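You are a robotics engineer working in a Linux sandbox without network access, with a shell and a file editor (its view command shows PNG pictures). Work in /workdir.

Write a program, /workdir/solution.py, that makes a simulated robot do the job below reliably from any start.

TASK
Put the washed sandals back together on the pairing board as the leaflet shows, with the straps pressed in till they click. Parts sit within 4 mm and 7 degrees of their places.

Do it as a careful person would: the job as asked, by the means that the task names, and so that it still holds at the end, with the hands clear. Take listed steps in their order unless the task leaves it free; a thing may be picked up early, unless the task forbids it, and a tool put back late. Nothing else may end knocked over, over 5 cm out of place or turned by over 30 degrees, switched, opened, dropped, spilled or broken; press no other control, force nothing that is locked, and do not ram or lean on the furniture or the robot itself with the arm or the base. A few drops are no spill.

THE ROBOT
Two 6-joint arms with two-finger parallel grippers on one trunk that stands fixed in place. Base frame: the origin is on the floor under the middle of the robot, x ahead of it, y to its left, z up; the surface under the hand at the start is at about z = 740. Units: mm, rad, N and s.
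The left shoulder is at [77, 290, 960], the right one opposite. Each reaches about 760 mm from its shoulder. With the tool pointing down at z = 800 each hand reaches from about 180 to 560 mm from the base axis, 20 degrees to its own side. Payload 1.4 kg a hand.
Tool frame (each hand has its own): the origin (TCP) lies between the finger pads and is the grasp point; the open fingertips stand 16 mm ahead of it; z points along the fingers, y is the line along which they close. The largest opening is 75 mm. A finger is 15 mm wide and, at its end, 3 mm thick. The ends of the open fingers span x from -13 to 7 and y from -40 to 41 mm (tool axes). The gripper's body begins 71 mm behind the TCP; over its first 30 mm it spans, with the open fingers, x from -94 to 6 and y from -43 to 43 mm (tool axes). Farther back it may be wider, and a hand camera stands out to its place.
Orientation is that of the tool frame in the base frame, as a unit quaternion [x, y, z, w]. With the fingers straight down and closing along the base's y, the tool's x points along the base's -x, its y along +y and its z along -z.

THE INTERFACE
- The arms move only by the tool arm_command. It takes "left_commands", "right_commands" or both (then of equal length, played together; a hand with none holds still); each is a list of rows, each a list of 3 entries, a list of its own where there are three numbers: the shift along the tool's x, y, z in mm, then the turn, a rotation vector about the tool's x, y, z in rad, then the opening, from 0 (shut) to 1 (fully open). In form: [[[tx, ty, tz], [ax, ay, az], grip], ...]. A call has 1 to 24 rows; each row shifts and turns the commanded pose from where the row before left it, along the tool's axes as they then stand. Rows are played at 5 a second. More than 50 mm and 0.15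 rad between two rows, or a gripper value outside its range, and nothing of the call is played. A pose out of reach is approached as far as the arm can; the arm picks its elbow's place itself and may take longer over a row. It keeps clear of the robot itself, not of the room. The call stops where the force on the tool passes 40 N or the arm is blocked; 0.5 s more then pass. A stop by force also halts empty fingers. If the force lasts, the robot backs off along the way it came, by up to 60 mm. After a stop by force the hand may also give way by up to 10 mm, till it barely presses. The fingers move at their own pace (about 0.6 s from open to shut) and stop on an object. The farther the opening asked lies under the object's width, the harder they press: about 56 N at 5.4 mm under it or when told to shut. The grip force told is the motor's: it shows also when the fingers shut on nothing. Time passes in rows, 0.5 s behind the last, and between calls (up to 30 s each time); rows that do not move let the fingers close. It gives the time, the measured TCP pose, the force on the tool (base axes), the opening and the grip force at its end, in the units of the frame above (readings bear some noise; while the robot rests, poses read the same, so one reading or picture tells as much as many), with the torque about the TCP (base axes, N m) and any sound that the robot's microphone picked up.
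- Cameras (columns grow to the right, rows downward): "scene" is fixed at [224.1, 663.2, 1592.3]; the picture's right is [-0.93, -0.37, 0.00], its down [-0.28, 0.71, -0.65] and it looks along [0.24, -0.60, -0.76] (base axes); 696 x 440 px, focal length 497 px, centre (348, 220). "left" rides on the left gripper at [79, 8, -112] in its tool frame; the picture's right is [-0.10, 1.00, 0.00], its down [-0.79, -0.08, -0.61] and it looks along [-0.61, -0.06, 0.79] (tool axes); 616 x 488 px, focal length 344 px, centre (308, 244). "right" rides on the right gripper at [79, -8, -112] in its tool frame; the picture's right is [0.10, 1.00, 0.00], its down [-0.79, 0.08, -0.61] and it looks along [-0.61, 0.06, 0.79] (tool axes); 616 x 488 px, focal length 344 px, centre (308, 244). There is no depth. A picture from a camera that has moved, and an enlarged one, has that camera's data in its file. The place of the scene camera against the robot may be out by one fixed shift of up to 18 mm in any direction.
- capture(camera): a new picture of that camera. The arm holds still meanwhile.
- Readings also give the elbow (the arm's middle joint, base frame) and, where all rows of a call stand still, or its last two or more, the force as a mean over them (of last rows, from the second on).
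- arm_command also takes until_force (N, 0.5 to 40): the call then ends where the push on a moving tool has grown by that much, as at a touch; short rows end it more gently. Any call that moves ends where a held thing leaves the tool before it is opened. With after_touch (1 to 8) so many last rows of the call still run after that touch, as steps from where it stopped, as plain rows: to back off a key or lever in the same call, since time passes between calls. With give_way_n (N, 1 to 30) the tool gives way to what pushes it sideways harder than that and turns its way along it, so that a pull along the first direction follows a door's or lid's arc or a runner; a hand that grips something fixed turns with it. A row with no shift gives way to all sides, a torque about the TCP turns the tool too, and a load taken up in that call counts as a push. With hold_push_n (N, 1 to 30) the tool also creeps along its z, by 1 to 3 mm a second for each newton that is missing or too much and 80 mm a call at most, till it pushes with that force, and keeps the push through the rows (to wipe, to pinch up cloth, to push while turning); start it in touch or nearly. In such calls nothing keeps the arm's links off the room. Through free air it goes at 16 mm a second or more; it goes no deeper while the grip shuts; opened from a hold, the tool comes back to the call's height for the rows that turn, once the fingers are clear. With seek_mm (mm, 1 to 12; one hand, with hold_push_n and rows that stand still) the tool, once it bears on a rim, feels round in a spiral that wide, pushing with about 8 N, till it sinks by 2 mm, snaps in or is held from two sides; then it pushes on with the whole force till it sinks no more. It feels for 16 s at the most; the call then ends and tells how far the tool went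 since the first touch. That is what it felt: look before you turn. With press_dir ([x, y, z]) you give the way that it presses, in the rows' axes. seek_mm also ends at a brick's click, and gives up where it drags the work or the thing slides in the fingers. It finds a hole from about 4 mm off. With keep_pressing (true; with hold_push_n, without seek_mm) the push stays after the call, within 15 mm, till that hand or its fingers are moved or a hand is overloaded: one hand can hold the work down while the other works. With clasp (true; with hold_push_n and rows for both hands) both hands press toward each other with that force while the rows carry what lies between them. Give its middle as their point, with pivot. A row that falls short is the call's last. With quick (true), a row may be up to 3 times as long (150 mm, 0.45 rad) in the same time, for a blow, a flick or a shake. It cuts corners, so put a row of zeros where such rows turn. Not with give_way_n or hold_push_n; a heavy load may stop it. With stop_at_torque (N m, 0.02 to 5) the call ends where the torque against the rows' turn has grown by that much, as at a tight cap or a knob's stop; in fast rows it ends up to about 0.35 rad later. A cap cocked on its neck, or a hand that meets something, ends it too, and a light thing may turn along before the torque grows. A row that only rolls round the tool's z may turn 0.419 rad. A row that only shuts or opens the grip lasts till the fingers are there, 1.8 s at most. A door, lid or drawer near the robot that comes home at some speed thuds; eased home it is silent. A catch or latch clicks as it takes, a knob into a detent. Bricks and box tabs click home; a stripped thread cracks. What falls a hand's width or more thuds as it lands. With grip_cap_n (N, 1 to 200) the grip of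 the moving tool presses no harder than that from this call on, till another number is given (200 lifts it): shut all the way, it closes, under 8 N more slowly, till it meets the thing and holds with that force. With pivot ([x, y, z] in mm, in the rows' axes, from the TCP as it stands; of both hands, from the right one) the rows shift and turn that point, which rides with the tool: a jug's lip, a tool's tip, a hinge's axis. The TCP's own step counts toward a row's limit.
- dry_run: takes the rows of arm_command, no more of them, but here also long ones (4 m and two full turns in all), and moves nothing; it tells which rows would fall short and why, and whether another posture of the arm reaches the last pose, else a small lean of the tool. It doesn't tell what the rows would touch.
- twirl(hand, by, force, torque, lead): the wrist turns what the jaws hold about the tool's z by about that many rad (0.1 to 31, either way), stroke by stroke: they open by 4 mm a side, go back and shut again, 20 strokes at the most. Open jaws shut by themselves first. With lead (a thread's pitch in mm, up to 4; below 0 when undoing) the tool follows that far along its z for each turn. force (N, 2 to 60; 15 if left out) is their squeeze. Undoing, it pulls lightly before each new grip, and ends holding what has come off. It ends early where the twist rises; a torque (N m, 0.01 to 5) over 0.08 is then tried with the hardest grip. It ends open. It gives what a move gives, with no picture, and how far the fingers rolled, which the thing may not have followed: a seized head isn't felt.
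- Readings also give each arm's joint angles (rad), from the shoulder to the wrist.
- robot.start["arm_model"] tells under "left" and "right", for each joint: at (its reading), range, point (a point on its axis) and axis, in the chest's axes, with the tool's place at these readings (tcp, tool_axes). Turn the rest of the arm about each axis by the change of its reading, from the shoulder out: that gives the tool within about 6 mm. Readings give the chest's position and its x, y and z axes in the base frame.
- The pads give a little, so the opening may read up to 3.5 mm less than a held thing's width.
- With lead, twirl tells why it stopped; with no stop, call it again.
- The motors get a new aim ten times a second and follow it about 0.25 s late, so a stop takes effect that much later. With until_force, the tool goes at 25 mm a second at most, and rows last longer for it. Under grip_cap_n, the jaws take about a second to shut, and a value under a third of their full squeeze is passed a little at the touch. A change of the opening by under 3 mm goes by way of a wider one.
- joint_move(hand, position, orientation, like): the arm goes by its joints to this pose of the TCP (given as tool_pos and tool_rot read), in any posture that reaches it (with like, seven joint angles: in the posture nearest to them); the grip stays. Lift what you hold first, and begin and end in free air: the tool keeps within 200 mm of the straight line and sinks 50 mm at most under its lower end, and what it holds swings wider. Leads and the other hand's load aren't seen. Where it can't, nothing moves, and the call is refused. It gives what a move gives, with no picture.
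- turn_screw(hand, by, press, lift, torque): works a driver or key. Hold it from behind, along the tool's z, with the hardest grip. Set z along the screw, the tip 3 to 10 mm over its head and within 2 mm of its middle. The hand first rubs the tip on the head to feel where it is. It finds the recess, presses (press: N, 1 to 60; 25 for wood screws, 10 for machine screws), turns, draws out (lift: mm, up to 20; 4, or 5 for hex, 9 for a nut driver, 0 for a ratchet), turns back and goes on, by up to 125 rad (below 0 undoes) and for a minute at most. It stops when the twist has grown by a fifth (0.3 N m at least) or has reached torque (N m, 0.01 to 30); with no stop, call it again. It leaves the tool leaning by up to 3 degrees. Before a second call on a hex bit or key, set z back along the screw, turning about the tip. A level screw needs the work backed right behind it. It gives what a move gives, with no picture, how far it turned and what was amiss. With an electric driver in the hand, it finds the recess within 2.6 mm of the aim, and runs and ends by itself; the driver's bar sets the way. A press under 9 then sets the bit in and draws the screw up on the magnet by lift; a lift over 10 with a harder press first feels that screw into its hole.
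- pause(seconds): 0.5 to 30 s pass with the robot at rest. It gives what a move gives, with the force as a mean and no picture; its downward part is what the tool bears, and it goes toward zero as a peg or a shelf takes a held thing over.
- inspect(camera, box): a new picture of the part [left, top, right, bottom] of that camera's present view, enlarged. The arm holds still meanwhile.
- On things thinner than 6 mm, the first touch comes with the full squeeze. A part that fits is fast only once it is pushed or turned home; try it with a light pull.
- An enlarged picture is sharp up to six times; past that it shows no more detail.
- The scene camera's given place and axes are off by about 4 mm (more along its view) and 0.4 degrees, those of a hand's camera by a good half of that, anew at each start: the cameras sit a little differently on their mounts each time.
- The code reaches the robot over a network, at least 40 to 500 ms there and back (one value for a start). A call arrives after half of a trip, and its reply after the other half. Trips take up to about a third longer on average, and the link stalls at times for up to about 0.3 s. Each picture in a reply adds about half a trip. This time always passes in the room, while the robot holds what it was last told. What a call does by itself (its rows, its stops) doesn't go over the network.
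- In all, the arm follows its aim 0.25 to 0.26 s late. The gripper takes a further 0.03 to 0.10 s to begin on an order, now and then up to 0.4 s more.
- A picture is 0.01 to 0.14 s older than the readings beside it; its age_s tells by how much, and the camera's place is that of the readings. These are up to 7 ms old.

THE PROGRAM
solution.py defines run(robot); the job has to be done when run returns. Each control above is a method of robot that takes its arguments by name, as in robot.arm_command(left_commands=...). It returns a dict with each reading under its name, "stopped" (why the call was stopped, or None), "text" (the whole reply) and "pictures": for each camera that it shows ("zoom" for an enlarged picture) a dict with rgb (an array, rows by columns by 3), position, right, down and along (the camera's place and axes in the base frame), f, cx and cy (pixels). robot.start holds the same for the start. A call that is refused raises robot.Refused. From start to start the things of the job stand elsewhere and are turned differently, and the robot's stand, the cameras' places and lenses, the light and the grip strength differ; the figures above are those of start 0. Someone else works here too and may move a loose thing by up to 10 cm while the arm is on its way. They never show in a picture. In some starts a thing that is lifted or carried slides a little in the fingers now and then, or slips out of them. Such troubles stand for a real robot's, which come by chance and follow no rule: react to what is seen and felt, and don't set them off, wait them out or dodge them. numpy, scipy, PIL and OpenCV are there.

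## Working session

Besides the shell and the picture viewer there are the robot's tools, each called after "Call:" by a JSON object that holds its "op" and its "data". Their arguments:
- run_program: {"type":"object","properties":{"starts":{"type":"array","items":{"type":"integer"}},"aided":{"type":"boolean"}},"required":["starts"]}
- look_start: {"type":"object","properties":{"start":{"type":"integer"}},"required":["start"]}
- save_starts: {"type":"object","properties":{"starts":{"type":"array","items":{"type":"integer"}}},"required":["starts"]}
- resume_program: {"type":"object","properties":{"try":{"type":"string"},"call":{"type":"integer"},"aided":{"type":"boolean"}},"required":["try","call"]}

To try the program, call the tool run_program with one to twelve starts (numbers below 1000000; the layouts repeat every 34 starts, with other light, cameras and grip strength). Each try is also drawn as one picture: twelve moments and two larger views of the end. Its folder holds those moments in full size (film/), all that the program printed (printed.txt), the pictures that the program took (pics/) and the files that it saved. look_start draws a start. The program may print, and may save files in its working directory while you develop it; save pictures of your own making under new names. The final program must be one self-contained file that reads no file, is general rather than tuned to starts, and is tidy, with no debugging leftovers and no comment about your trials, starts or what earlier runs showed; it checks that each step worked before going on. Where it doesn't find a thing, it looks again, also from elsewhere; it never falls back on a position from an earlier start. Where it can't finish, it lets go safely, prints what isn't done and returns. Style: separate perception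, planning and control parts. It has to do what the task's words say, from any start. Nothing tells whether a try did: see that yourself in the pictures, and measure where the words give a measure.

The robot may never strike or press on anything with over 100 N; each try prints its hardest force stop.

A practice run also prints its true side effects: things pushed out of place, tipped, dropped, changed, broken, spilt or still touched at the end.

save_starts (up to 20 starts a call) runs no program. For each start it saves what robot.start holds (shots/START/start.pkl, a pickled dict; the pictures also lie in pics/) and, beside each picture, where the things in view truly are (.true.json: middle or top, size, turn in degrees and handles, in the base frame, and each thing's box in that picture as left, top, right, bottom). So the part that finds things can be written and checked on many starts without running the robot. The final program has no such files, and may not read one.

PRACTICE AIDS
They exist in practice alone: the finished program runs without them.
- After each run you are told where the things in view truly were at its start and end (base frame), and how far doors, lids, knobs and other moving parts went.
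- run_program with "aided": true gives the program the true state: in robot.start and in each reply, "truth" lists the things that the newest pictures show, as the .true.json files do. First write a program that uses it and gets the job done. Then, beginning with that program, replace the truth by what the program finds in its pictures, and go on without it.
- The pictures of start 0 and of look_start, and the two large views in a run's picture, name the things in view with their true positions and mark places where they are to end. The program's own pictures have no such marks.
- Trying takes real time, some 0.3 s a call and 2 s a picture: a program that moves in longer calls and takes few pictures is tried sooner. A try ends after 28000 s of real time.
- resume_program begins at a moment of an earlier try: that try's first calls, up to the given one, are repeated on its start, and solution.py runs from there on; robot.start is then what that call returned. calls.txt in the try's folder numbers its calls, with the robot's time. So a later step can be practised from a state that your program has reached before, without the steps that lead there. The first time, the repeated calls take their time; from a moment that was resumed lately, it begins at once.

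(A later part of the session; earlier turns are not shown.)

```bash
cd /workdir && ls && wc -l src/* && cat mk.sh
```

```text
__pycache__
backl.py
base.py
bundle.py
bundle2.py
chk.py
data6.pkl
data7.pkl
dbg.py
ed.py
errfit.py
findtest.py
fing.py
grip.py
init_fit.py
layouts.py
look.py
mk.sh
mont.py
obs.pkl
obs2.pkl
pics
plantest.py
plotj.py
rect.py
runs
shots
solution.py
src
start0
stiff.py
survey.py
tmp
v.py
  169 src/a_geom.py
  189 src/b_shapes.py
  210 src/c_edges.py
  141 src/d_world.py
  134 src/e_find.py
  276 src/f_plan.py
  103 src/g_arm.py
  257 src/h_job.py
   56 src/x_base.py
   70 src/x_debug.py
   26 src/x_exp.py
   33 src/x_probe.py
   13 src/x_run.py
 1677 total
#!/bin/sh
cd /workdir; cat src/[a-h]_*.py > solution.py
[ -n "$1" ] && cat src/x_debug.py >> solution.py
[ -n "$2" ] && cat $2 >> solution.py
python3 -m py_compile solution.py
```

```bash
cd /workdir && cat src/a_geom.py src/b_shapes.py
```

```text
import cv2
import numpy as np
from scipy import ndimage
from scipy.spatial.transform import Rotation

# ======================================================================================
# Geometry. Poses are 4 x 4 matrices, lengths are mm, angles rad.
# ======================================================================================

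UP = np.array([0.0, 0.0, 1.0])
TABLE_Z = 740.0
HANDS = ("left", "right")
SIDE = {"left": 1.0, "right": -1.0}
OTHER = {"left": "right", "right": "left"}


def pose(shift=(0, 0, 0), turn=(0, 0, 0)):
    """The pose with this place and this rotation vector."""
    T = np.eye(4)
    T[:3, :3] = cv2.Rodrigues(np.array(turn, float))[0]
    T[:3, 3] = shift
    return T


def flat_pose(x, y, z, yaw):
    return pose((x, y, z), (0, 0, yaw))


def inv(T):
    out = np.zeros_like(T)
    out[..., :3, :3] = np.swapaxes(T[..., :3, :3], -1, -2)
    out[..., :3, 3] = -np.einsum("...ji,...j->...i", T[..., :3, :3], T[..., :3, 3])
    out[..., 3, 3] = 1.0
    return out


def apply(T, points):
    return np.asarray(points, float) @ T[:3, :3].T + T[:3, 3]


def shifted(T, shift):
    out = T.copy()
    out[..., :3, 3] += shift
    return out


def turn_of(T):
    return Rotation.from_matrix(T[:3, :3]).as_rotvec()


def yaw_of(T):
    return np.arctan2(T[1, 0] - T[0, 1], T[0, 0] + T[1, 1])


def tilt_of(T):
    return np.arccos(np.clip(T[2, 2], -1, 1))


def norm(v):
    return np.linalg.norm(v, axis=-1)


def unit(v):
    return v / np.maximum(norm(v), 1e-9)[..., None]


def wrap(angle):
    return (angle + np.pi) % (2 * np.pi) - np.pi


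def between(A, B, share):
    """The pose that lies this share of the straight way from A to B."""
    T = A @ pose(turn=share * turn_of(inv(A) @ B))
    T[:3, 3] = A[:3, 3] + share * (B[:3, 3] - A[:3, 3])
    return T


# ======================================================================================
# The arm. Joints: heading, shoulder, elbow, wrist pitch, wrist swing, roll.
# ======================================================================================

ARM_BASE = {hand: np.array([60.0, 300.0 * SIDE[hand], 960.0]) for hand in HANDS}
SHOULDER_OUT, UPPER_ARM, FOREARM, FOREARM_BEND, WRIST_LINK = 20.0, 264.0, 252.24, 0.2402, 74.0
TCP_FROM_WRIST = np.array([44.0, 0.0, 166.3])
JOINT_LOW = np.array([-2.5, -1.53, 0.25, -1.535, -1.53, -2.059])
JOINT_HIGH = np.array([2.5, 2.05, 3.05, 1.535, 1.53, 2.059])


def joints_from_reading(hand, angles):
    s = SIDE[hand]
    return np.array([-s * angles[0], angles[1], angles[3], angles[4], s * (angles[5] - np.pi / 2), -s * angles[6]])


def arm_frames(hand, q):
    """The tool's pose, and a point on each joint's axis with that axis."""
    out = np.array([np.cos(q[0]), np.sin(q[0]), 0.0])
    across = np.array([-out[1], out[0], 0.0])

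    def link(angle):
        return np.sin(angle) * out + np.cos(angle) * UP

    pitch = q[1] + q[2] + q[3]
    shoulder = ARM_BASE[hand] + SHOULDER_OUT * out
    elbow = shoulder + UPPER_ARM * link(q[1])
    forearm_end = elbow + FOREARM * link(q[1] + q[2] - FOREARM_BEND)
    wrist = forearm_end + WRIST_LINK * link(pitch)
    back = link(pitch + np.pi / 2)
    z = np.cos(q[4]) * link(pitch) + np.sin(q[4]) * across
    side = np.cos(q[4]) * across - np.sin(q[4]) * link(pitch)
    T = np.eye(4)
    T[:3, 0] = np.cos(q[5]) * back + np.sin(q[5]) * side
    T[:3, 1] = np.cos(q[5]) * side - np.sin(q[5]) * back
    T[:3, 2] = z
    T[:3, 3] = wrist + T[:3, :3] @ TCP_FROM_WRIST
    points = np.array([ARM_BASE[hand], shoulder, elbow, forearm_end, wrist, wrist])
    return T, points, np.array([UP, across, across, across, -back, z])


def tool_pose(hand, q):
    return arm_frames(hand, q)[0]


def jacobian(hand, q, point=None):
    """How a point that rides with the tool shifts (mm) and turns (rad) with each joint."""
    T, points, axes = arm_frames(hand, q)
    point = T[:3, 3] if point is None else point
    return np.vstack([np.cross(axes, point - points).T, axes.T])


def solve_joints(hand, T):
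    """Joint angles for one tool pose or a stack of them, and the reach left over in mm."""
    R = T[..., :3, :3]
    x, z = R[..., 0], R[..., 2]
    wrist = T[..., :3, 3] - R @ TCP_FROM_WRIST - ARM_BASE[hand]
    heading = np.arctan2(wrist[..., 1], wrist[..., 0])
    c, s = np.cos(heading), np.sin(heading)
    swing = np.arcsin(np.clip(c * z[..., 1] - s * z[..., 0], -1, 1))
    pitch = np.arctan2(c * z[..., 0] + s * z[..., 1], z[..., 2]) % (2 * np.pi)
    sp, cp = np.sin(pitch), np.cos(pitch)
    out = np.hypot(wrist[..., 0], wrist[..., 1]) - SHOULDER_OUT - WRIST_LINK * sp
    up = wrist[..., 2] - WRIST_LINK * cp
    span = np.hypot(out, up)
    bend = np.arccos(np.clip((span ** 2 - UPPER_ARM ** 2 - FOREARM ** 2) / (2 * UPPER_ARM * FOREARM), -1, 1))
    shoulder = np.arctan2(out, up) - np.arctan2(FOREARM * np.sin(bend), UPPER_ARM + FOREARM * np.cos(bend))
    elbow = bend + FOREARM_BEND
    x_out, x_across = c * x[..., 0] + s * x[..., 1], c * x[..., 1] - s * x[..., 0]
    roll = np.arctan2(np.cos(swing) * x_across - np.sin(swing) * (sp * x_out + cp * x[..., 2]),
                      cp * x_out - sp * x[..., 2])
    q = np.stack([heading, shoulder, elbow, pitch - shoulder - elbow, swing, roll], -1)
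    return q, UPPER_ARM + FOREARM - span


def joint_room(q):
    """How far the nearest joint is from the end of its range."""
    return np.minimum(q - JOINT_LOW, JOINT_HIGH - q).min(-1)


def hand_down(place, yaw=0.0, lean=0.0):
    """A tool pose with the fingers down, heading along yaw and leaning ahead by lean."""
    return pose(place, (0, 0, yaw)) @ pose(turn=(0, np.pi - lean, 0))


def camera_mount(hand):
    """The hand camera's nominal pose in the tool frame; its axes are right, down and along."""
    s = SIDE[hand]
    axes = np.array([[-0.0976 * s, 0.9952, 0.0], [-0.787, -0.0771 * s, -0.6121], [-0.6092, -0.0597 * s, 0.7908]])
    return pose((79.5, 7.85 * s, -111.7), Rotation.from_matrix(axes.T).as_rotvec())


# ======================================================================================
# Perception: the shapes of the things. Each has its origin under its middle (the board:
# on its top), x toward the toes and y to the left. Right-hand parts are mirror images.
# ======================================================================================

NONE, BLUE, RED, YELLOW, CORK, BARK, WHITE, WOOD, PRINT, PLAIN, BLACK = range(11)

FOOT = np.array([
    (-96.4, 0.0), (-94.3, -7.5), (-90.7, -15.2), (-82.4, -21.6), (-73.0, -25.8), (-56.4, -27.6), (-26.6, -24.6),
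    (-1.2, -24.8), (27.9, -34.9), (48.3, -37.7), (68.1, -37.3), (83.4, -31.9), (92.0, -23.4), (95.6, -16.4),
    (96.4, -9.7), (93.5, -1.1), (83.8, 13.2), (68.5, 26.2), (48.0, 36.3), (28.3, 37.8), (-1.7, 33.5),
    (-26.7, 29.9), (-56.8, 27.6), (-72.6, 26.1), (-81.7, 22.2), (-90.5, 15.7), (-94.3, 8.1)])
SOLE_HEIGHT, SOLE_FLOOR, RIM = 15.6, 9.9, 4.0
LUG_LENGTH, LUG_OUT, SLOT_LENGTH, SLOT_WIDTH = 27.7, 5.8, 21.2, 4.8
BED_HEIGHT, BED_FLANK, BED_INSET, BED_TOP_INSET = 13.95, 12.8, 5.08, 5.6
STRAP_X = {YELLOW: 40.9, RED: -17.95}
STRAP_SPAN = {YELLOW: 41.47, RED: 35.47}
STRAP_RISE = {YELLOW: 31.75, RED: 47.75}
STRAP_TOP = {YELLOW: 47.3, RED: 63.25}
BAND_WIDTH, BAND_THICK, TAB_WIDTH, TAB_THICK, TAB_LENGTH = 27.55, 3.45, 19.55, 3.25, 10.0
ARCH_POWER = 0.75
PAD_SIZE, PAD_BEVEL = np.array([27.4, 21.9]), 0.9
PAD_HEIGHT = {YELLOW: 4.9, RED: 5.3}
BOARD_SIZE = np.array([228.5, 249.5, 11.8])
SEAT = np.array([0.45, 58.2])
PEGS = np.array([(-101.7, 0.4), (-60.0, 32.8), (-59.3, -32.8), (69.6, 32.0), (69.6, -42.6), (101.9, -9.9)])
PEG_RADIUS, PEG_HEIGHT = 3.3, 9.0
# Sections of a finger in the tool frame: z, x from, x to, y from, y to (y counted from the jaw).
FINGER = np.array([(-69.0, -80.0, 8.0, 4.0, 24.0), (-52.0, -68.7, 7.8, 4.2, 22.2),
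                   (-13.5, -29.4, 6.85, 0.5, 7.1), (14.1, -6.5, 6.4, -0.2, 2.5)])


def inset(outline, by):
    """An anticlockwise outline with each side moved inward."""
    along = unit(np.roll(outline, -1, 0) - outline)
    after = np.stack([-along[:, 1], along[:, 0]], 1)
    before = np.roll(after, 1, 0)
    return outline + by * (before + after) / (1 + np.sum(before * after, 1))[:, None]


def level(outline, z):
    return np.column_stack([outline, np.full(len(outline), float(z))])


def oblong(x, y, length, width):
    return np.array([(-1, -1), (1, -1), (1, 1), (-1, 1)]) * (length / 2, width / 2) + (x, y)


class Shape:
    """Flat four-cornered faces, each with its paint, and the edges that a picture may show."""

    def __init__(self):
        self.faces, self.paints, self.edges = [], [], []

    def face(self, corners, paint):
        self.faces.append(corners)
        self.paints.append(paint)

    def loop(self, ring):
        self.edges += list(zip(ring, np.roll(ring, -1, 0)))

    def band(self, low, high, paint, ribs=False):
        for i in range(len(low)):
            self.face([low[i - 1], low[i], high[i], high[i - 1]], paint)
        if ribs:
            self.edges += list(zip(low, high))

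    def lid(self, ring, paint):
        """Cover a ring that begins at its smallest x and turns back in x only once."""
        i, j = 0, len(ring) - 1
        while j - i > 1:
            if ring[i + 1][0] < ring[j - 1][0]:
                self.face([ring[j], ring[i], ring[i + 1], ring[i + 1]], paint)
                i += 1
            else:
                self.face([ring[j], ring[i], ring[j - 1], ring[j - 1]], paint)
                j -= 1

    def stack(self, rings, paint, top_paint, ribs=False):
        for low, high in zip(rings, rings[1:]):
            self.band(low, high, paint, ribs)
        for ring in rings:
            self.loop(ring)
        self.lid(rings[-1], top_paint)

    def prism(self, outline, bottom, top, paint, edges=True):
        low, high = level(outline, bottom), level(outline, top)
        self.band(low, high, paint, ribs=edges and len(outline) == 4)
        self.lid(high, paint)
        if len(outline) == 4:
            self.face(low[::-1], paint)
        if edges:
            self.loop(low)
            self.loop(high)

    def finish(self, mirrored=False):
        flip = (1, -1, 1) if mirrored else (1, 1, 1)
        self.faces = (np.array(self.faces, float) * flip)[:, ::flip[1]]
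        self.edges = np.array(self.edges, float) * flip
        self.paints = np.array(self.paints)
        self.normals = unit(np.cross(self.faces[:, 2] - self.faces[:, 0], self.faces[:, 3] - self.faces[:, 1]))
        self.corners = np.unique(self.faces.reshape(-1, 3), axis=0)
        return self

    def edge_points(self, spacing):
        """Points strewn along the edges, and the edge's direction at each."""
        run = self.edges[:, 1] - self.edges[:, 0]
        counts = np.maximum(1, np.round(norm(run) / spacing).astype(int))
        which = np.repeat(np.arange(len(run)), counts)
        share = np.concatenate([(np.arange(n) + 0.5) / n for n in counts])
        return self.edges[which, 0] + share[:, None] * run[which], unit(run[which])


def sole_shape(mirrored):
    shape, inner = Shape(), inset(FOOT, RIM)
    shape.stack([level(FOOT, 0), level(FOOT, SOLE_HEIGHT), level(inner, SOLE_HEIGHT), level(inner, SOLE_FLOOR)], BLUE, BLUE)
    for colour in (YELLOW, RED):
        x, span = STRAP_X[colour], STRAP_SPAN[colour]
        for side in (1, -1):
            flank = inset(FOOT, 1.5)[side * FOOT[:, 1] > 20][::-side]
            ends = x + side * np.array([-0.5, 0.5]) * LUG_LENGTH
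            roots, tip = np.interp(ends, flank[:, 0], flank[:, 1]), side * (span + LUG_OUT)
            lug = np.array([(ends[0], roots[0]), (ends[1], roots[1]), (ends[1], tip), (ends[0], tip)])
            slot = oblong(x, side * span, side * SLOT_LENGTH, side * SLOT_WIDTH)
            rings = [level(lug, 0), level(lug, SOLE_HEIGHT), level(slot, SOLE_HEIGHT), level(slot, 4)]
            for k in range(3):
                shape.band(rings[k], rings[k + 1], BLUE, ribs=k == 0)
                shape.loop(rings[k])
            shape.face(rings[3], BLUE)
    return shape.finish(mirrored)


def footbed_shape(mirrored):
    shape, flank = Shape(), inset(FOOT, BED_INSET)
    shape.stack([level(flank, 0), level(flank, BED_FLANK), level(inset(FOOT, BED_TOP_INSET), BED_HEIGHT)], BARK, CORK)
    return shape.finish(mirrored)


def strap_shape(colour):
    shape, span, rise, top = Shape(), STRAP_SPAN[colour], STRAP_RISE[colour], STRAP_TOP[colour]
    angles = np.linspace(0, np.pi, 13)
    circle = np.column_stack([np.cos(angles), np.sin(angles)]).round(9)
    arch = np.sign(circle) * np.abs(circle) ** ARCH_POWER * (span, rise) + (0, TAB_LENGTH)
    outward = unit(np.gradient(arch, axis=0)[:, ::-1] * (1, -1))
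    rails = np.array([[(x, *(middle + out * normal)) for x, out in oblong(0, 0, BAND_WIDTH, BAND_THICK)]
                      for middle, normal in zip(arch, outward)])
    for low, high in zip(rails, rails[1:]):
        shape.band(low, high, colour, ribs=True)
    for ring in rails:
        shape.edges.append((ring[2], ring[3]))
    shape.face(rails[0][::-1], colour)
    shape.face(rails[-1], colour)
    for side in (1, -1):
        shape.prism(oblong(0, side * span, TAB_WIDTH, TAB_THICK), 0, TAB_LENGTH, colour)
    pad = oblong(0, 0, *PAD_SIZE)
    shape.stack([level(pad, top - PAD_HEIGHT[colour]), level(pad, top - PAD_BEVEL), level(inset(pad, PAD_BEVEL), top)],
                WHITE, WHITE, ribs=True)
    return shape.finish()


def board_shape():
    shape = Shape()
    shape.prism(oblong(0, 0, *BOARD_SIZE[:2]), -BOARD_SIZE[2], 0, WOOD)
    angles = np.pi + np.arange(6) * np.pi / 3
    for side in (1, -1):
        ring = level((inset(FOOT, -0.1) + SEAT) * (1, side), 0.1)
        ring = ring if side > 0 else np.roll(ring[::-1], 1, 0)
        shape.lid(ring, PRINT)
        shape.loop(ring)
        for peg in (PEGS + SEAT) * (1, side):
            around = peg + (PEG_RADIUS + 1) * np.column_stack([np.cos(angles), np.sin(angles)])
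            shape.prism(around, 0, PEG_HEIGHT, PLAIN, edges=False)
    return shape.finish()


def gripper_shape(opening):
    shape = Shape()
    for side in (1, -1):
        rings = [level(oblong((x0 + x1) / 2, side * (opening + y0 + y1) / 2, x1 - x0, y1 - y0), z)
                 for z, x0, x1, y0, y1 in FINGER]
        for k in range(3):
            shape.band(rings[k], rings[k + 1], BLACK, ribs=k > 0)
        shape.face(rings[0][::-1], BLACK)
        shape.face(rings[-1], BLACK)
        shape.loop(rings[-1])
    shape.prism(oblong(-45, 0, 100, opening + 56), -110, -62, PLAIN, edges=False)
    return shape.finish()
```

```bash
cd /workdir && cat src/c_edges.py src/d_world.py
```

```text
# ======================================================================================
# Perception: pictures, and laying a shape's edges onto the edges in a picture.
# ======================================================================================

# For each paint: the colour that it is told by, how telling that colour is, and its brightness.
HUE = np.array([NONE, BLUE, RED, YELLOW, CORK, CORK, WHITE, CORK, CORK, PLAIN, BLACK])
TELLING = np.array([0, 4, 6, 5, 3, 3, 1, 3, 3, 0, 7])
BRIGHTNESS = np.array([1.0, 0.4, 0.5, 1.0, 1.0, 0.55, 1.2, 0.88, 0.55, 1.0, 0.2])


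def ramp(value, zero, one):
    return np.clip((value - zero) / (one - zero), 0, 1)


def likeness(hue, rgb):
    """From 0 to 1, how well colours (the table being about 1, 1, 1) go with this hue."""
    logs = np.log(rgb + 0.02)
    red, blue = logs[..., 0] - logs[..., 1], logs[..., 2] - logs[..., 1]
    if hue == BLUE:
        return ramp(blue - red, 0.35, 0.65) * ramp(blue, 0.2, 0.35)
    if hue == RED:
        return ramp(red, 0.5, 0.8) * ramp(blue, -0.7, -0.4)
    if hue == YELLOW:
        return ramp(blue, -0.62, -0.9) * ramp(red, 0.5, 0.35)
    if hue == CORK:
        return ramp(red - blue, 0.15, 0.38) * ramp(red, 0.7, 0.5) * ramp(blue, -1.0, -0.75)
    grey = ramp(np.hypot(red, blue), 0.45, 0.25)
    if hue == WHITE:
        return grey * ramp(rgb[..., 1], 0.3, 0.5)
    if hue == BLACK:
        return grey * ramp(rgb[..., 1], 0.62, 0.45)
    return np.ones(rgb.shape[:-1], np.float32)


class Picture:
    """A picture with its colours balanced on the grey table. Poses here are in its camera's frame."""

    def __init__(self, shot, grey=None):
        rgb = np.asarray(shot["rgb"], np.float32)
        self.grey = self.table_grey(rgb) if grey is None else grey
        self.rgb = cv2.GaussianBlur(rgb, (0, 0), 0.6) / self.grey
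        self.f, self.centre = float(shot["f"]), np.array([shot["cx"], shot["cy"]]) - 0.5
        self.size = np.array(rgb.shape[1::-1])
        self.read_pose = pose(shot["position"])
        axes = np.column_stack([shot["right"], shot["down"], shot["along"]])
        self.read_pose[:3, :3] = Rotation.from_matrix(axes).as_matrix()

    @staticmethod
    def table_grey(rgb):
        pixels = cv2.resize(rgb, None, fx=0.2, fy=0.2, interpolation=cv2.INTER_AREA).reshape(-1, 3) + 1
        grey = np.ones(3, np.float32)
        for spread in (1.5, 1.2):
            ratio = (pixels / grey).max(1) / (pixels / grey).min(1)
            pale = pixels[ratio <= max(spread, np.percentile(ratio, 5))]
            grey = np.median(pale[pale[:, 1] >= 0.6 * np.percentile(pale[:, 1], 95)], axis=0)
        return grey.astype(np.float32)

    def pixels(self, points):
        return self.centre + self.f * points[..., :2] / np.maximum(points[..., 2:], 1.0)

    def rays(self, pixels):
        flat = (np.asarray(pixels, float) - self.centre) / self.f
        return np.concatenate([flat, np.ones(flat.shape[:-1] + (1,))], -1)

    def holds(self, pixels, margin=0):
        return np.all((pixels >= margin) & (pixels <= self.size - 1 - margin), -1)

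    def colours(self, pixels):
        pixels = pixels.astype(np.float32)
        return cv2.remap(self.rgb, pixels[..., 0], pixels[..., 1], cv2.INTER_LINEAR, borderMode=cv2.BORDER_REPLICATE)


def cast(rays, bodies):
    """What each ray meets first among (shape, pose) pairs: depth, paint, the face's normal and which body."""
    depth, paint = np.full(len(rays), 1e6), np.full(len(rays), NONE)
    normal, which = np.zeros((len(rays), 3)), np.full(len(rays), -1)
    for index, (shape, T) in enumerate(bodies):
        faces, normals = apply(T, shape.faces), shape.normals @ T[:3, :3].T
        offsets = np.sum(normals * faces[:, 0], 1)
        front = np.flatnonzero((offsets < 0) & (faces[..., 2].max(1) > 1))
        near = np.arange(len(rays))
        if faces[..., 2].min() > 1:
            flat = (faces[..., :2] / faces[..., 2:]).reshape(-1, 2)
            near = np.flatnonzero(np.all((rays[:, :2] >= flat.min(0)) & (rays[:, :2] <= flat.max(0)), 1))
        if not len(front) or not len(near):
            continue
        walls = np.cross(faces[front], np.roll(faces[front], -1, 1))
        inside = rays[near] @ walls[:, 0].T <= 0
        for k in (1, 2, 3):
            inside &= rays[near] @ walls[:, k].T <= 0
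        ray, face = np.nonzero(inside)
        ray, face = near[ray], front[face]
        reach = offsets[face] / np.minimum(np.sum(rays[ray] * normals[face], 1), -1e-9)
        order = np.argsort(-reach)
        order = order[reach[order] < depth[ray[order]]]
        ray, face = ray[order], face[order]
        depth[ray], paint[ray], normal[ray], which[ray] = reach[order], shape.paints[face], normals[face], index
    return depth, paint, normal, which


class Outline:
    """The points on a group of shapes where the picture should show an edge, and what lies on either side."""

    def __init__(self, picture, group, T, others, spacing=6.0):
        self.step = step = np.clip(spacing * norm(T[:3, 3]) / picture.f, 1.2, 5.0)
        strewn = [(G,) + shape.edge_points(step) for shape, G in group]
        points = np.vstack([apply(G, p) for G, p, _ in strewn])
        runs = np.vstack([d @ G[:3, :3].T for G, _, d in strewn])
        seen = apply(T, points)
        pixels = picture.pixels(seen)
        along = picture.pixels(apply(T, points + runs)) - pixels
        keep = np.flatnonzero(picture.holds(pixels, 4) & (seen[:, 2] > 20) & (norm(along) > 0.2 * picture.f / norm(seen)))
        bodies = [(shape, T @ G) for shape, G in group] + others
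        keep = keep[cast(picture.rays(pixels[keep]), bodies)[0] > seen[keep, 2] - 0.5]
        points, pixels, along, depth = points[keep], pixels[keep], unit(along[keep]), seen[keep, 2]
        across = np.column_stack([-along[:, 1], along[:, 0]])
        probes = pixels + np.array([-3.0, -0.6, 0.6, 3.0])[:, None, None] * across
        depths, paints, normals, which = cast(picture.rays(probes.reshape(-1, 2)), bodies)
        upward = normals @ picture.read_pose[2, :3]
        depths, paints, upward, which = (v.reshape(4, len(points)) for v in (depths, paints, upward, which))
        shade = np.log(BRIGHTNESS[paints] * (0.65 + 0.35 * np.maximum(upward, 0)))
        shade -= 0.2 * ((depths > depth + 4) & (paints == BLUE))
        hues = HUE[paints]
        step_up, wide_step = shade[2] - shade[1], shade[3] - shade[0]
        clean = (hues[0] == hues[1]) & (hues[2] == hues[3]) & np.all(paints != PLAIN, 0)
        clean &= ~np.any((which >= len(group)) & (depths < depth - 1), 0)
        crease = (np.abs(step_up) > 0.18) & (step_up * wide_step > 0.03) & (hues[1] != BLACK) & (hues[1] != WHITE)
        border = TELLING[paints[1:3]].max(0) > 1
        keep = clean & np.where(hues[1] == hues[2], crease, border)
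        self.points, self.pixels, self.along, self.across = points[keep], pixels[keep], along[keep], across[keep]
        self.paints, self.step_up = paints[1:3, keep].T, np.sign(step_up[keep])
        self.border = HUE[self.paints[:, 0]] != HUE[self.paints[:, 1]]
        self.weight = np.where(self.border, 1.0, 0.6) * np.where(np.any(self.paints == BARK, 1), 0.3, 1.0)

    def find_edges(self, picture, reach):
        """For each point, the offsets across the edge where the picture has a fitting step, and their worth."""
        offsets = np.arange(-reach - 4, reach + 5.0)
        lines = self.pixels[:, None] + offsets[:, None] * self.across[:, None]
        rgb = np.mean([picture.colours(lines + k * self.along[:, None]) for k in (-2, -1, 0, 1, 2)], 0)
        before, after = (rgb[:, :-6] + rgb[:, 1:-5]) / 2, (rgb[:, 5:-1] + rgb[:, 6:]) / 2
        change = rgb[:, 4:-2] - rgb[:, 2:-4]
        steep, worth = np.zeros(change.shape[:2]), np.zeros(change.shape[:2])
        hues = HUE[self.paints]
        for first, second in np.unique(hues, axis=0):
            rows = (hues[:, 0] == first) & (hues[:, 1] == second)
            a, b = before[rows], after[rows]
            if first == second:
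                steep[rows] = np.maximum(change[rows].sum(-1) * self.step_up[rows, None], 0) / 1.7
                worth[rows] = np.maximum(likeness(first, a), likeness(first, b)) * (0.3 + 0.7 * likeness(first, (a + b) / 2))
                continue
            if TELLING[second] > TELLING[first]:
                first, second, a, b = second, first, b, a
            steep[rows] = norm(change[rows])
            worth[rows] = np.maximum(likeness(first, a) - likeness(first, b), 0) * (0.4 + 0.6 * likeness(second, b))
        worth *= ramp(steep / (norm(before + after) / 2 + 0.1), 0.02, 0.12) * picture.holds(lines[:, 3:-3], 2)
        left, middle, right = steep[:, :-2], steep[:, 1:-1], steep[:, 2:]
        worth = worth[:, 1:-1] * ((middle >= left) & (middle > right))
        worth *= middle / (ndimage.maximum_filter1d(middle, 7, axis=1) + 1e-9)
        places = offsets[4:-4] + 0.5 * (right - left) / np.maximum(2 * middle - left - right, 1e-6)
        best = np.argsort(-worth, 1)[:, :4]
        return np.take_along_axis(places, best, 1).clip(-reach - 1, reach + 1), np.take_along_axis(worth, best, 1)

    def slopes(self, picture, T):
        """How far each point has moved across its edge at pose T, and how that changes with the pose."""
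        seen = apply(T, self.points)
        moved = np.sum((picture.pixels(seen) - self.pixels) * self.across, 1)
        grad = np.column_stack([self.across, -np.sum(self.across * seen[:, :2], 1) / seen[:, 2]])
        grad = (grad * picture.f / seen[:, 2:]) @ T[:3, :3]
        return moved, np.hstack([grad, np.cross(self.points, grad)])


def offset_of(T):
    return np.concatenate([T[:3, 3], turn_of(T)])


class Fit:
    """The pose that lays a group of shapes onto a picture, from a guess and its covariance in the group's frame.

    `share` is the part of the expected edges that was found. `sharpness` and `pull` are the normal equations
    of the picture alone at that pose.
    """

    def __init__(self, picture, group, guess, covariance, others, reaches=(16, 6, 3), start=None):
        self.pose, self.share, self.count = guess if start is None else start, 0.0, 0
        self.sharpness, self.pull = np.zeros((6, 6)), np.zeros(6)
        prior = np.linalg.inv(covariance)
        for reach in reaches:
            outline = Outline(picture, group, self.pose, others)
            if len(outline.points) < 12:
                self.share, self.count = 0.0, 0
                return
            places, worth = outline.find_edges(picture, reach)
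            weight = outline.weight * np.where(outline.border | (reach < 8) | (outline.paints[:, 0] >= CORK), 1.0, 0.2)
            weight *= min(1.0, 40.0 / weight.sum())
            for blur in np.geomspace(reach * 0.6, max(0.7, reach * 0.15), 7):
                moved, slopes = outline.slopes(picture, self.pose)
                gaps = places - moved[:, None]
                belief = worth * np.exp(-0.5 * (gaps / blur) ** 2)
                belief /= belief.sum(1, keepdims=True) + 0.12
                found = belief.sum(1)
                scale = weight / (0.7 * blur) ** 2
                self.sharpness = slopes.T @ (slopes * (found * scale)[:, None])
                pull = slopes.T @ ((belief * gaps).sum(1) * scale)
                step = np.linalg.solve(self.sharpness + prior, pull - prior @ offset_of(inv(guess) @ self.pose))
                self.pose, self.pull = self.pose @ pose(step[:3], step[3:]), pull - self.sharpness @ step
            self.share, self.count = np.sum(weight * (found > 0.5)) / weight.sum(), int(np.sum(found > 0.5))
            self.length = self.count * outline.step
            self.outline, self.found, self.gaps = outline, found, (belief * gaps).sum(1) / np.maximum(found, 1e-6) + moved


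# ======================================================================================
# Perception: where everything is. One Kalman filter holds the things' poses and what the
# joint readings are out by, which is partly lasting and partly changes with the posture.
# ======================================================================================

LASTING_ERROR, CHANGING_ERROR = 0.03, 0.005
FIT_ERROR = np.array([0.15, 0.15, 0.15, 0.002, 0.002, 0.002])
RESTING = np.array([1.0, 1.0, 0.0, 0.0, 0.0, 0.012])
FREE = np.array([1.0, 1.0, 1.0, 0.02, 0.02, 0.02])


def carried(T):
    """What a small shift and turn of a frame do to the frame that lies at T in it."""
    out = np.zeros((6, 6))
    out[:3, :3] = out[3:, 3:] = T[:3, :3].T
    out[:3, 3:] = T[:3, :3].T @ np.cross(T[:3, 3], np.eye(3))
    return out


class Thing:
    """A thing of the job. Its pose counts from its carrier: a hand, another thing or, with none, the base."""

    def __init__(self, name, kind, block):
        self.name, self.kind, self.block = name, kind, block
        self.pose, self.carrier = None, None


class World:
    def __init__(self, kinds):
        self.arm_block = {"left": slice(0, 12), "right": slice(12, 24)}
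        self.things = [Thing(name, kind, slice(24 + 6 * i, 30 + 6 * i)) for i, (name, kind) in enumerate(kinds)]
        self.errors = np.zeros(24)
        spreads = np.tile(np.repeat([LASTING_ERROR, CHANGING_ERROR], 6), 2)
        self.covariance = np.diag(np.pad(spreads, (0, 6 * len(kinds))) ** 2)
        self.mount = {hand: camera_mount(hand) for hand in HANDS}
        self.joints, self.opening = {}, {}

    def note_reading(self, hand, joints, opening):
        way = norm(joints - self.joints.get(hand, joints))
        kept = np.exp(-way / 0.8) * (1 - 0.15 * min(1.0, way / 0.01))
        rows = np.arange(24)[self.arm_block[hand]][6:]
        self.errors[rows] *= kept
        self.covariance[rows] *= kept
        self.covariance[:, rows] *= kept
        self.covariance[rows, rows] += (1 - kept ** 2) * CHANGING_ERROR ** 2
        self.joints[hand], self.opening[hand] = joints, opening

    def joint_errors(self, hand):
        return self.errors[self.arm_block[hand]].reshape(2, 6).sum(0)

    def joints_for(self, hand, T):
        """The readings at which the tool truly has this pose."""
        return solve_joints(hand, T)[0] - self.joint_errors(hand)

    def tool_at(self, hand, joints):
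        return tool_pose(hand, joints + self.joint_errors(hand))

    def pose_of(self, item):
        if item is None:
            return np.eye(4)
        if item in HANDS:
            return self.tool_at(item, self.joints[item])
        return self.pose_of(item.carrier) @ item.pose

    def camera(self, hand):
        return self.pose_of(hand) @ self.mount[hand]

    def known(self):
        return [thing for thing in self.things if thing.pose is not None]

    def put(self, thing, T, spread, carrier=None):
        """Begin anew with a thing at this pose of the base frame."""
        thing.pose, thing.carrier = inv(self.pose_of(carrier)) @ T, carrier
        self.covariance[thing.block] = self.covariance[:, thing.block] = 0
        self.loosen(thing, spread)

    def loosen(self, thing, spread):
        """Allow for a shift and turn of this size along the base's axes."""
        axes = np.kron(np.eye(2), self.pose_of(thing)[:3, :3])
        self.covariance[thing.block, thing.block] += axes.T @ np.diag(np.square(spread)) @ axes

    def slopes(self, item, T):
        """How a pose that rides on a thing or a hand changes with the filter's state."""
        out = np.zeros((6, len(self.covariance)))
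        while item is not None and item not in HANDS:
            out[:, item.block] = carried(inv(self.pose_of(item)) @ T)
            item = item.carrier
        if item is not None:
            moves = jacobian(item, self.joints[item] + self.joint_errors(item), T[:3, 3])
            out[:, self.arm_block[item]] = np.tile(np.kron(np.eye(2), T[:3, :3].T) @ moves, 2)
        return out

    def bodies(self, hand, without=()):
        """The known things and both grippers, as this hand's camera has them."""
        to_camera = inv(self.camera(hand))
        items = [(thing.kind.shape, thing) for thing in self.known() if thing not in without]
        items += [(gripper_shape(self.opening[h]), h) for h in HANDS]
        return [(shape, to_camera @ self.pose_of(item)) for shape, item in items]

    def fit(self, hand, picture, thing, start=None):
        """Lay a thing's shape onto a picture, searching as far as its place is in doubt."""
        T = self.pose_of(thing)
        guess = inv(self.camera(hand)) @ T
        slopes = self.slopes(thing, T) - self.slopes(hand, T)
        doubt = slopes @ self.covariance @ slopes.T + np.diag(FIT_ERROR ** 2)
        spreads = np.sqrt(np.diag(doubt))
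        wide = 3 * (spreads[:3].max() + 40 * spreads[3:].max()) * picture.f / norm(guess[:3, 3])
        reaches = [reach for reach in (60, 30, 14) if reach < 2 * wide] + [7, 4, 4]
        fit = Fit(picture, [(thing.kind.shape, np.eye(4))], guess, doubt, self.bodies(hand, [thing]), reaches, start)
        fit.guess, fit.slopes, fit.doubt = guess, slopes, doubt
        return fit

    def learn(self, fit):
        pull = fit.sharpness @ offset_of(inv(fit.guess) @ fit.pose) + fit.pull
        gain = self.covariance @ fit.slopes.T @ np.linalg.inv(np.eye(6) + fit.sharpness @ fit.doubt)
        step = gain @ pull
        self.covariance -= gain @ fit.sharpness @ fit.slopes @ self.covariance
        self.covariance = (self.covariance + self.covariance.T) / 2
        self.errors += step[:24]
        for thing in self.known():
            thing.pose = thing.pose @ pose(*step[thing.block].reshape(2, 3))

    def observe(self, hand, picture, thing):
        """Learn from a picture where a thing is. False if it is not about where it should be."""
        fit = self.fit(hand, picture, thing)
        moved = offset_of(inv(fit.guess) @ fit.pose)
        good = fit.count >= 16 and fit.share > (0.45 if np.all(np.abs(moved) < 1.5 * FREE) else 0.62)
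        if good:
            self.learn(fit)
        return good

    def find_mount(self, hand, picture):
        """Find how the camera sits on its hand, from the fingers in its picture."""
        to_tool = carried(inv(camera_mount(hand)))
        doubt = to_tool @ np.diag([1.8, 1.8, 3.2, 0.003, 0.003, 0.003]) ** 2 @ to_tool.T
        fit = Fit(picture, [(gripper_shape(self.opening[hand]), np.eye(4))], inv(camera_mount(hand)), doubt, [], (20, 8, 4))
        if fit.share > 0.4:
            self.mount[hand] = inv(fit.pose)
        return fit.share
```

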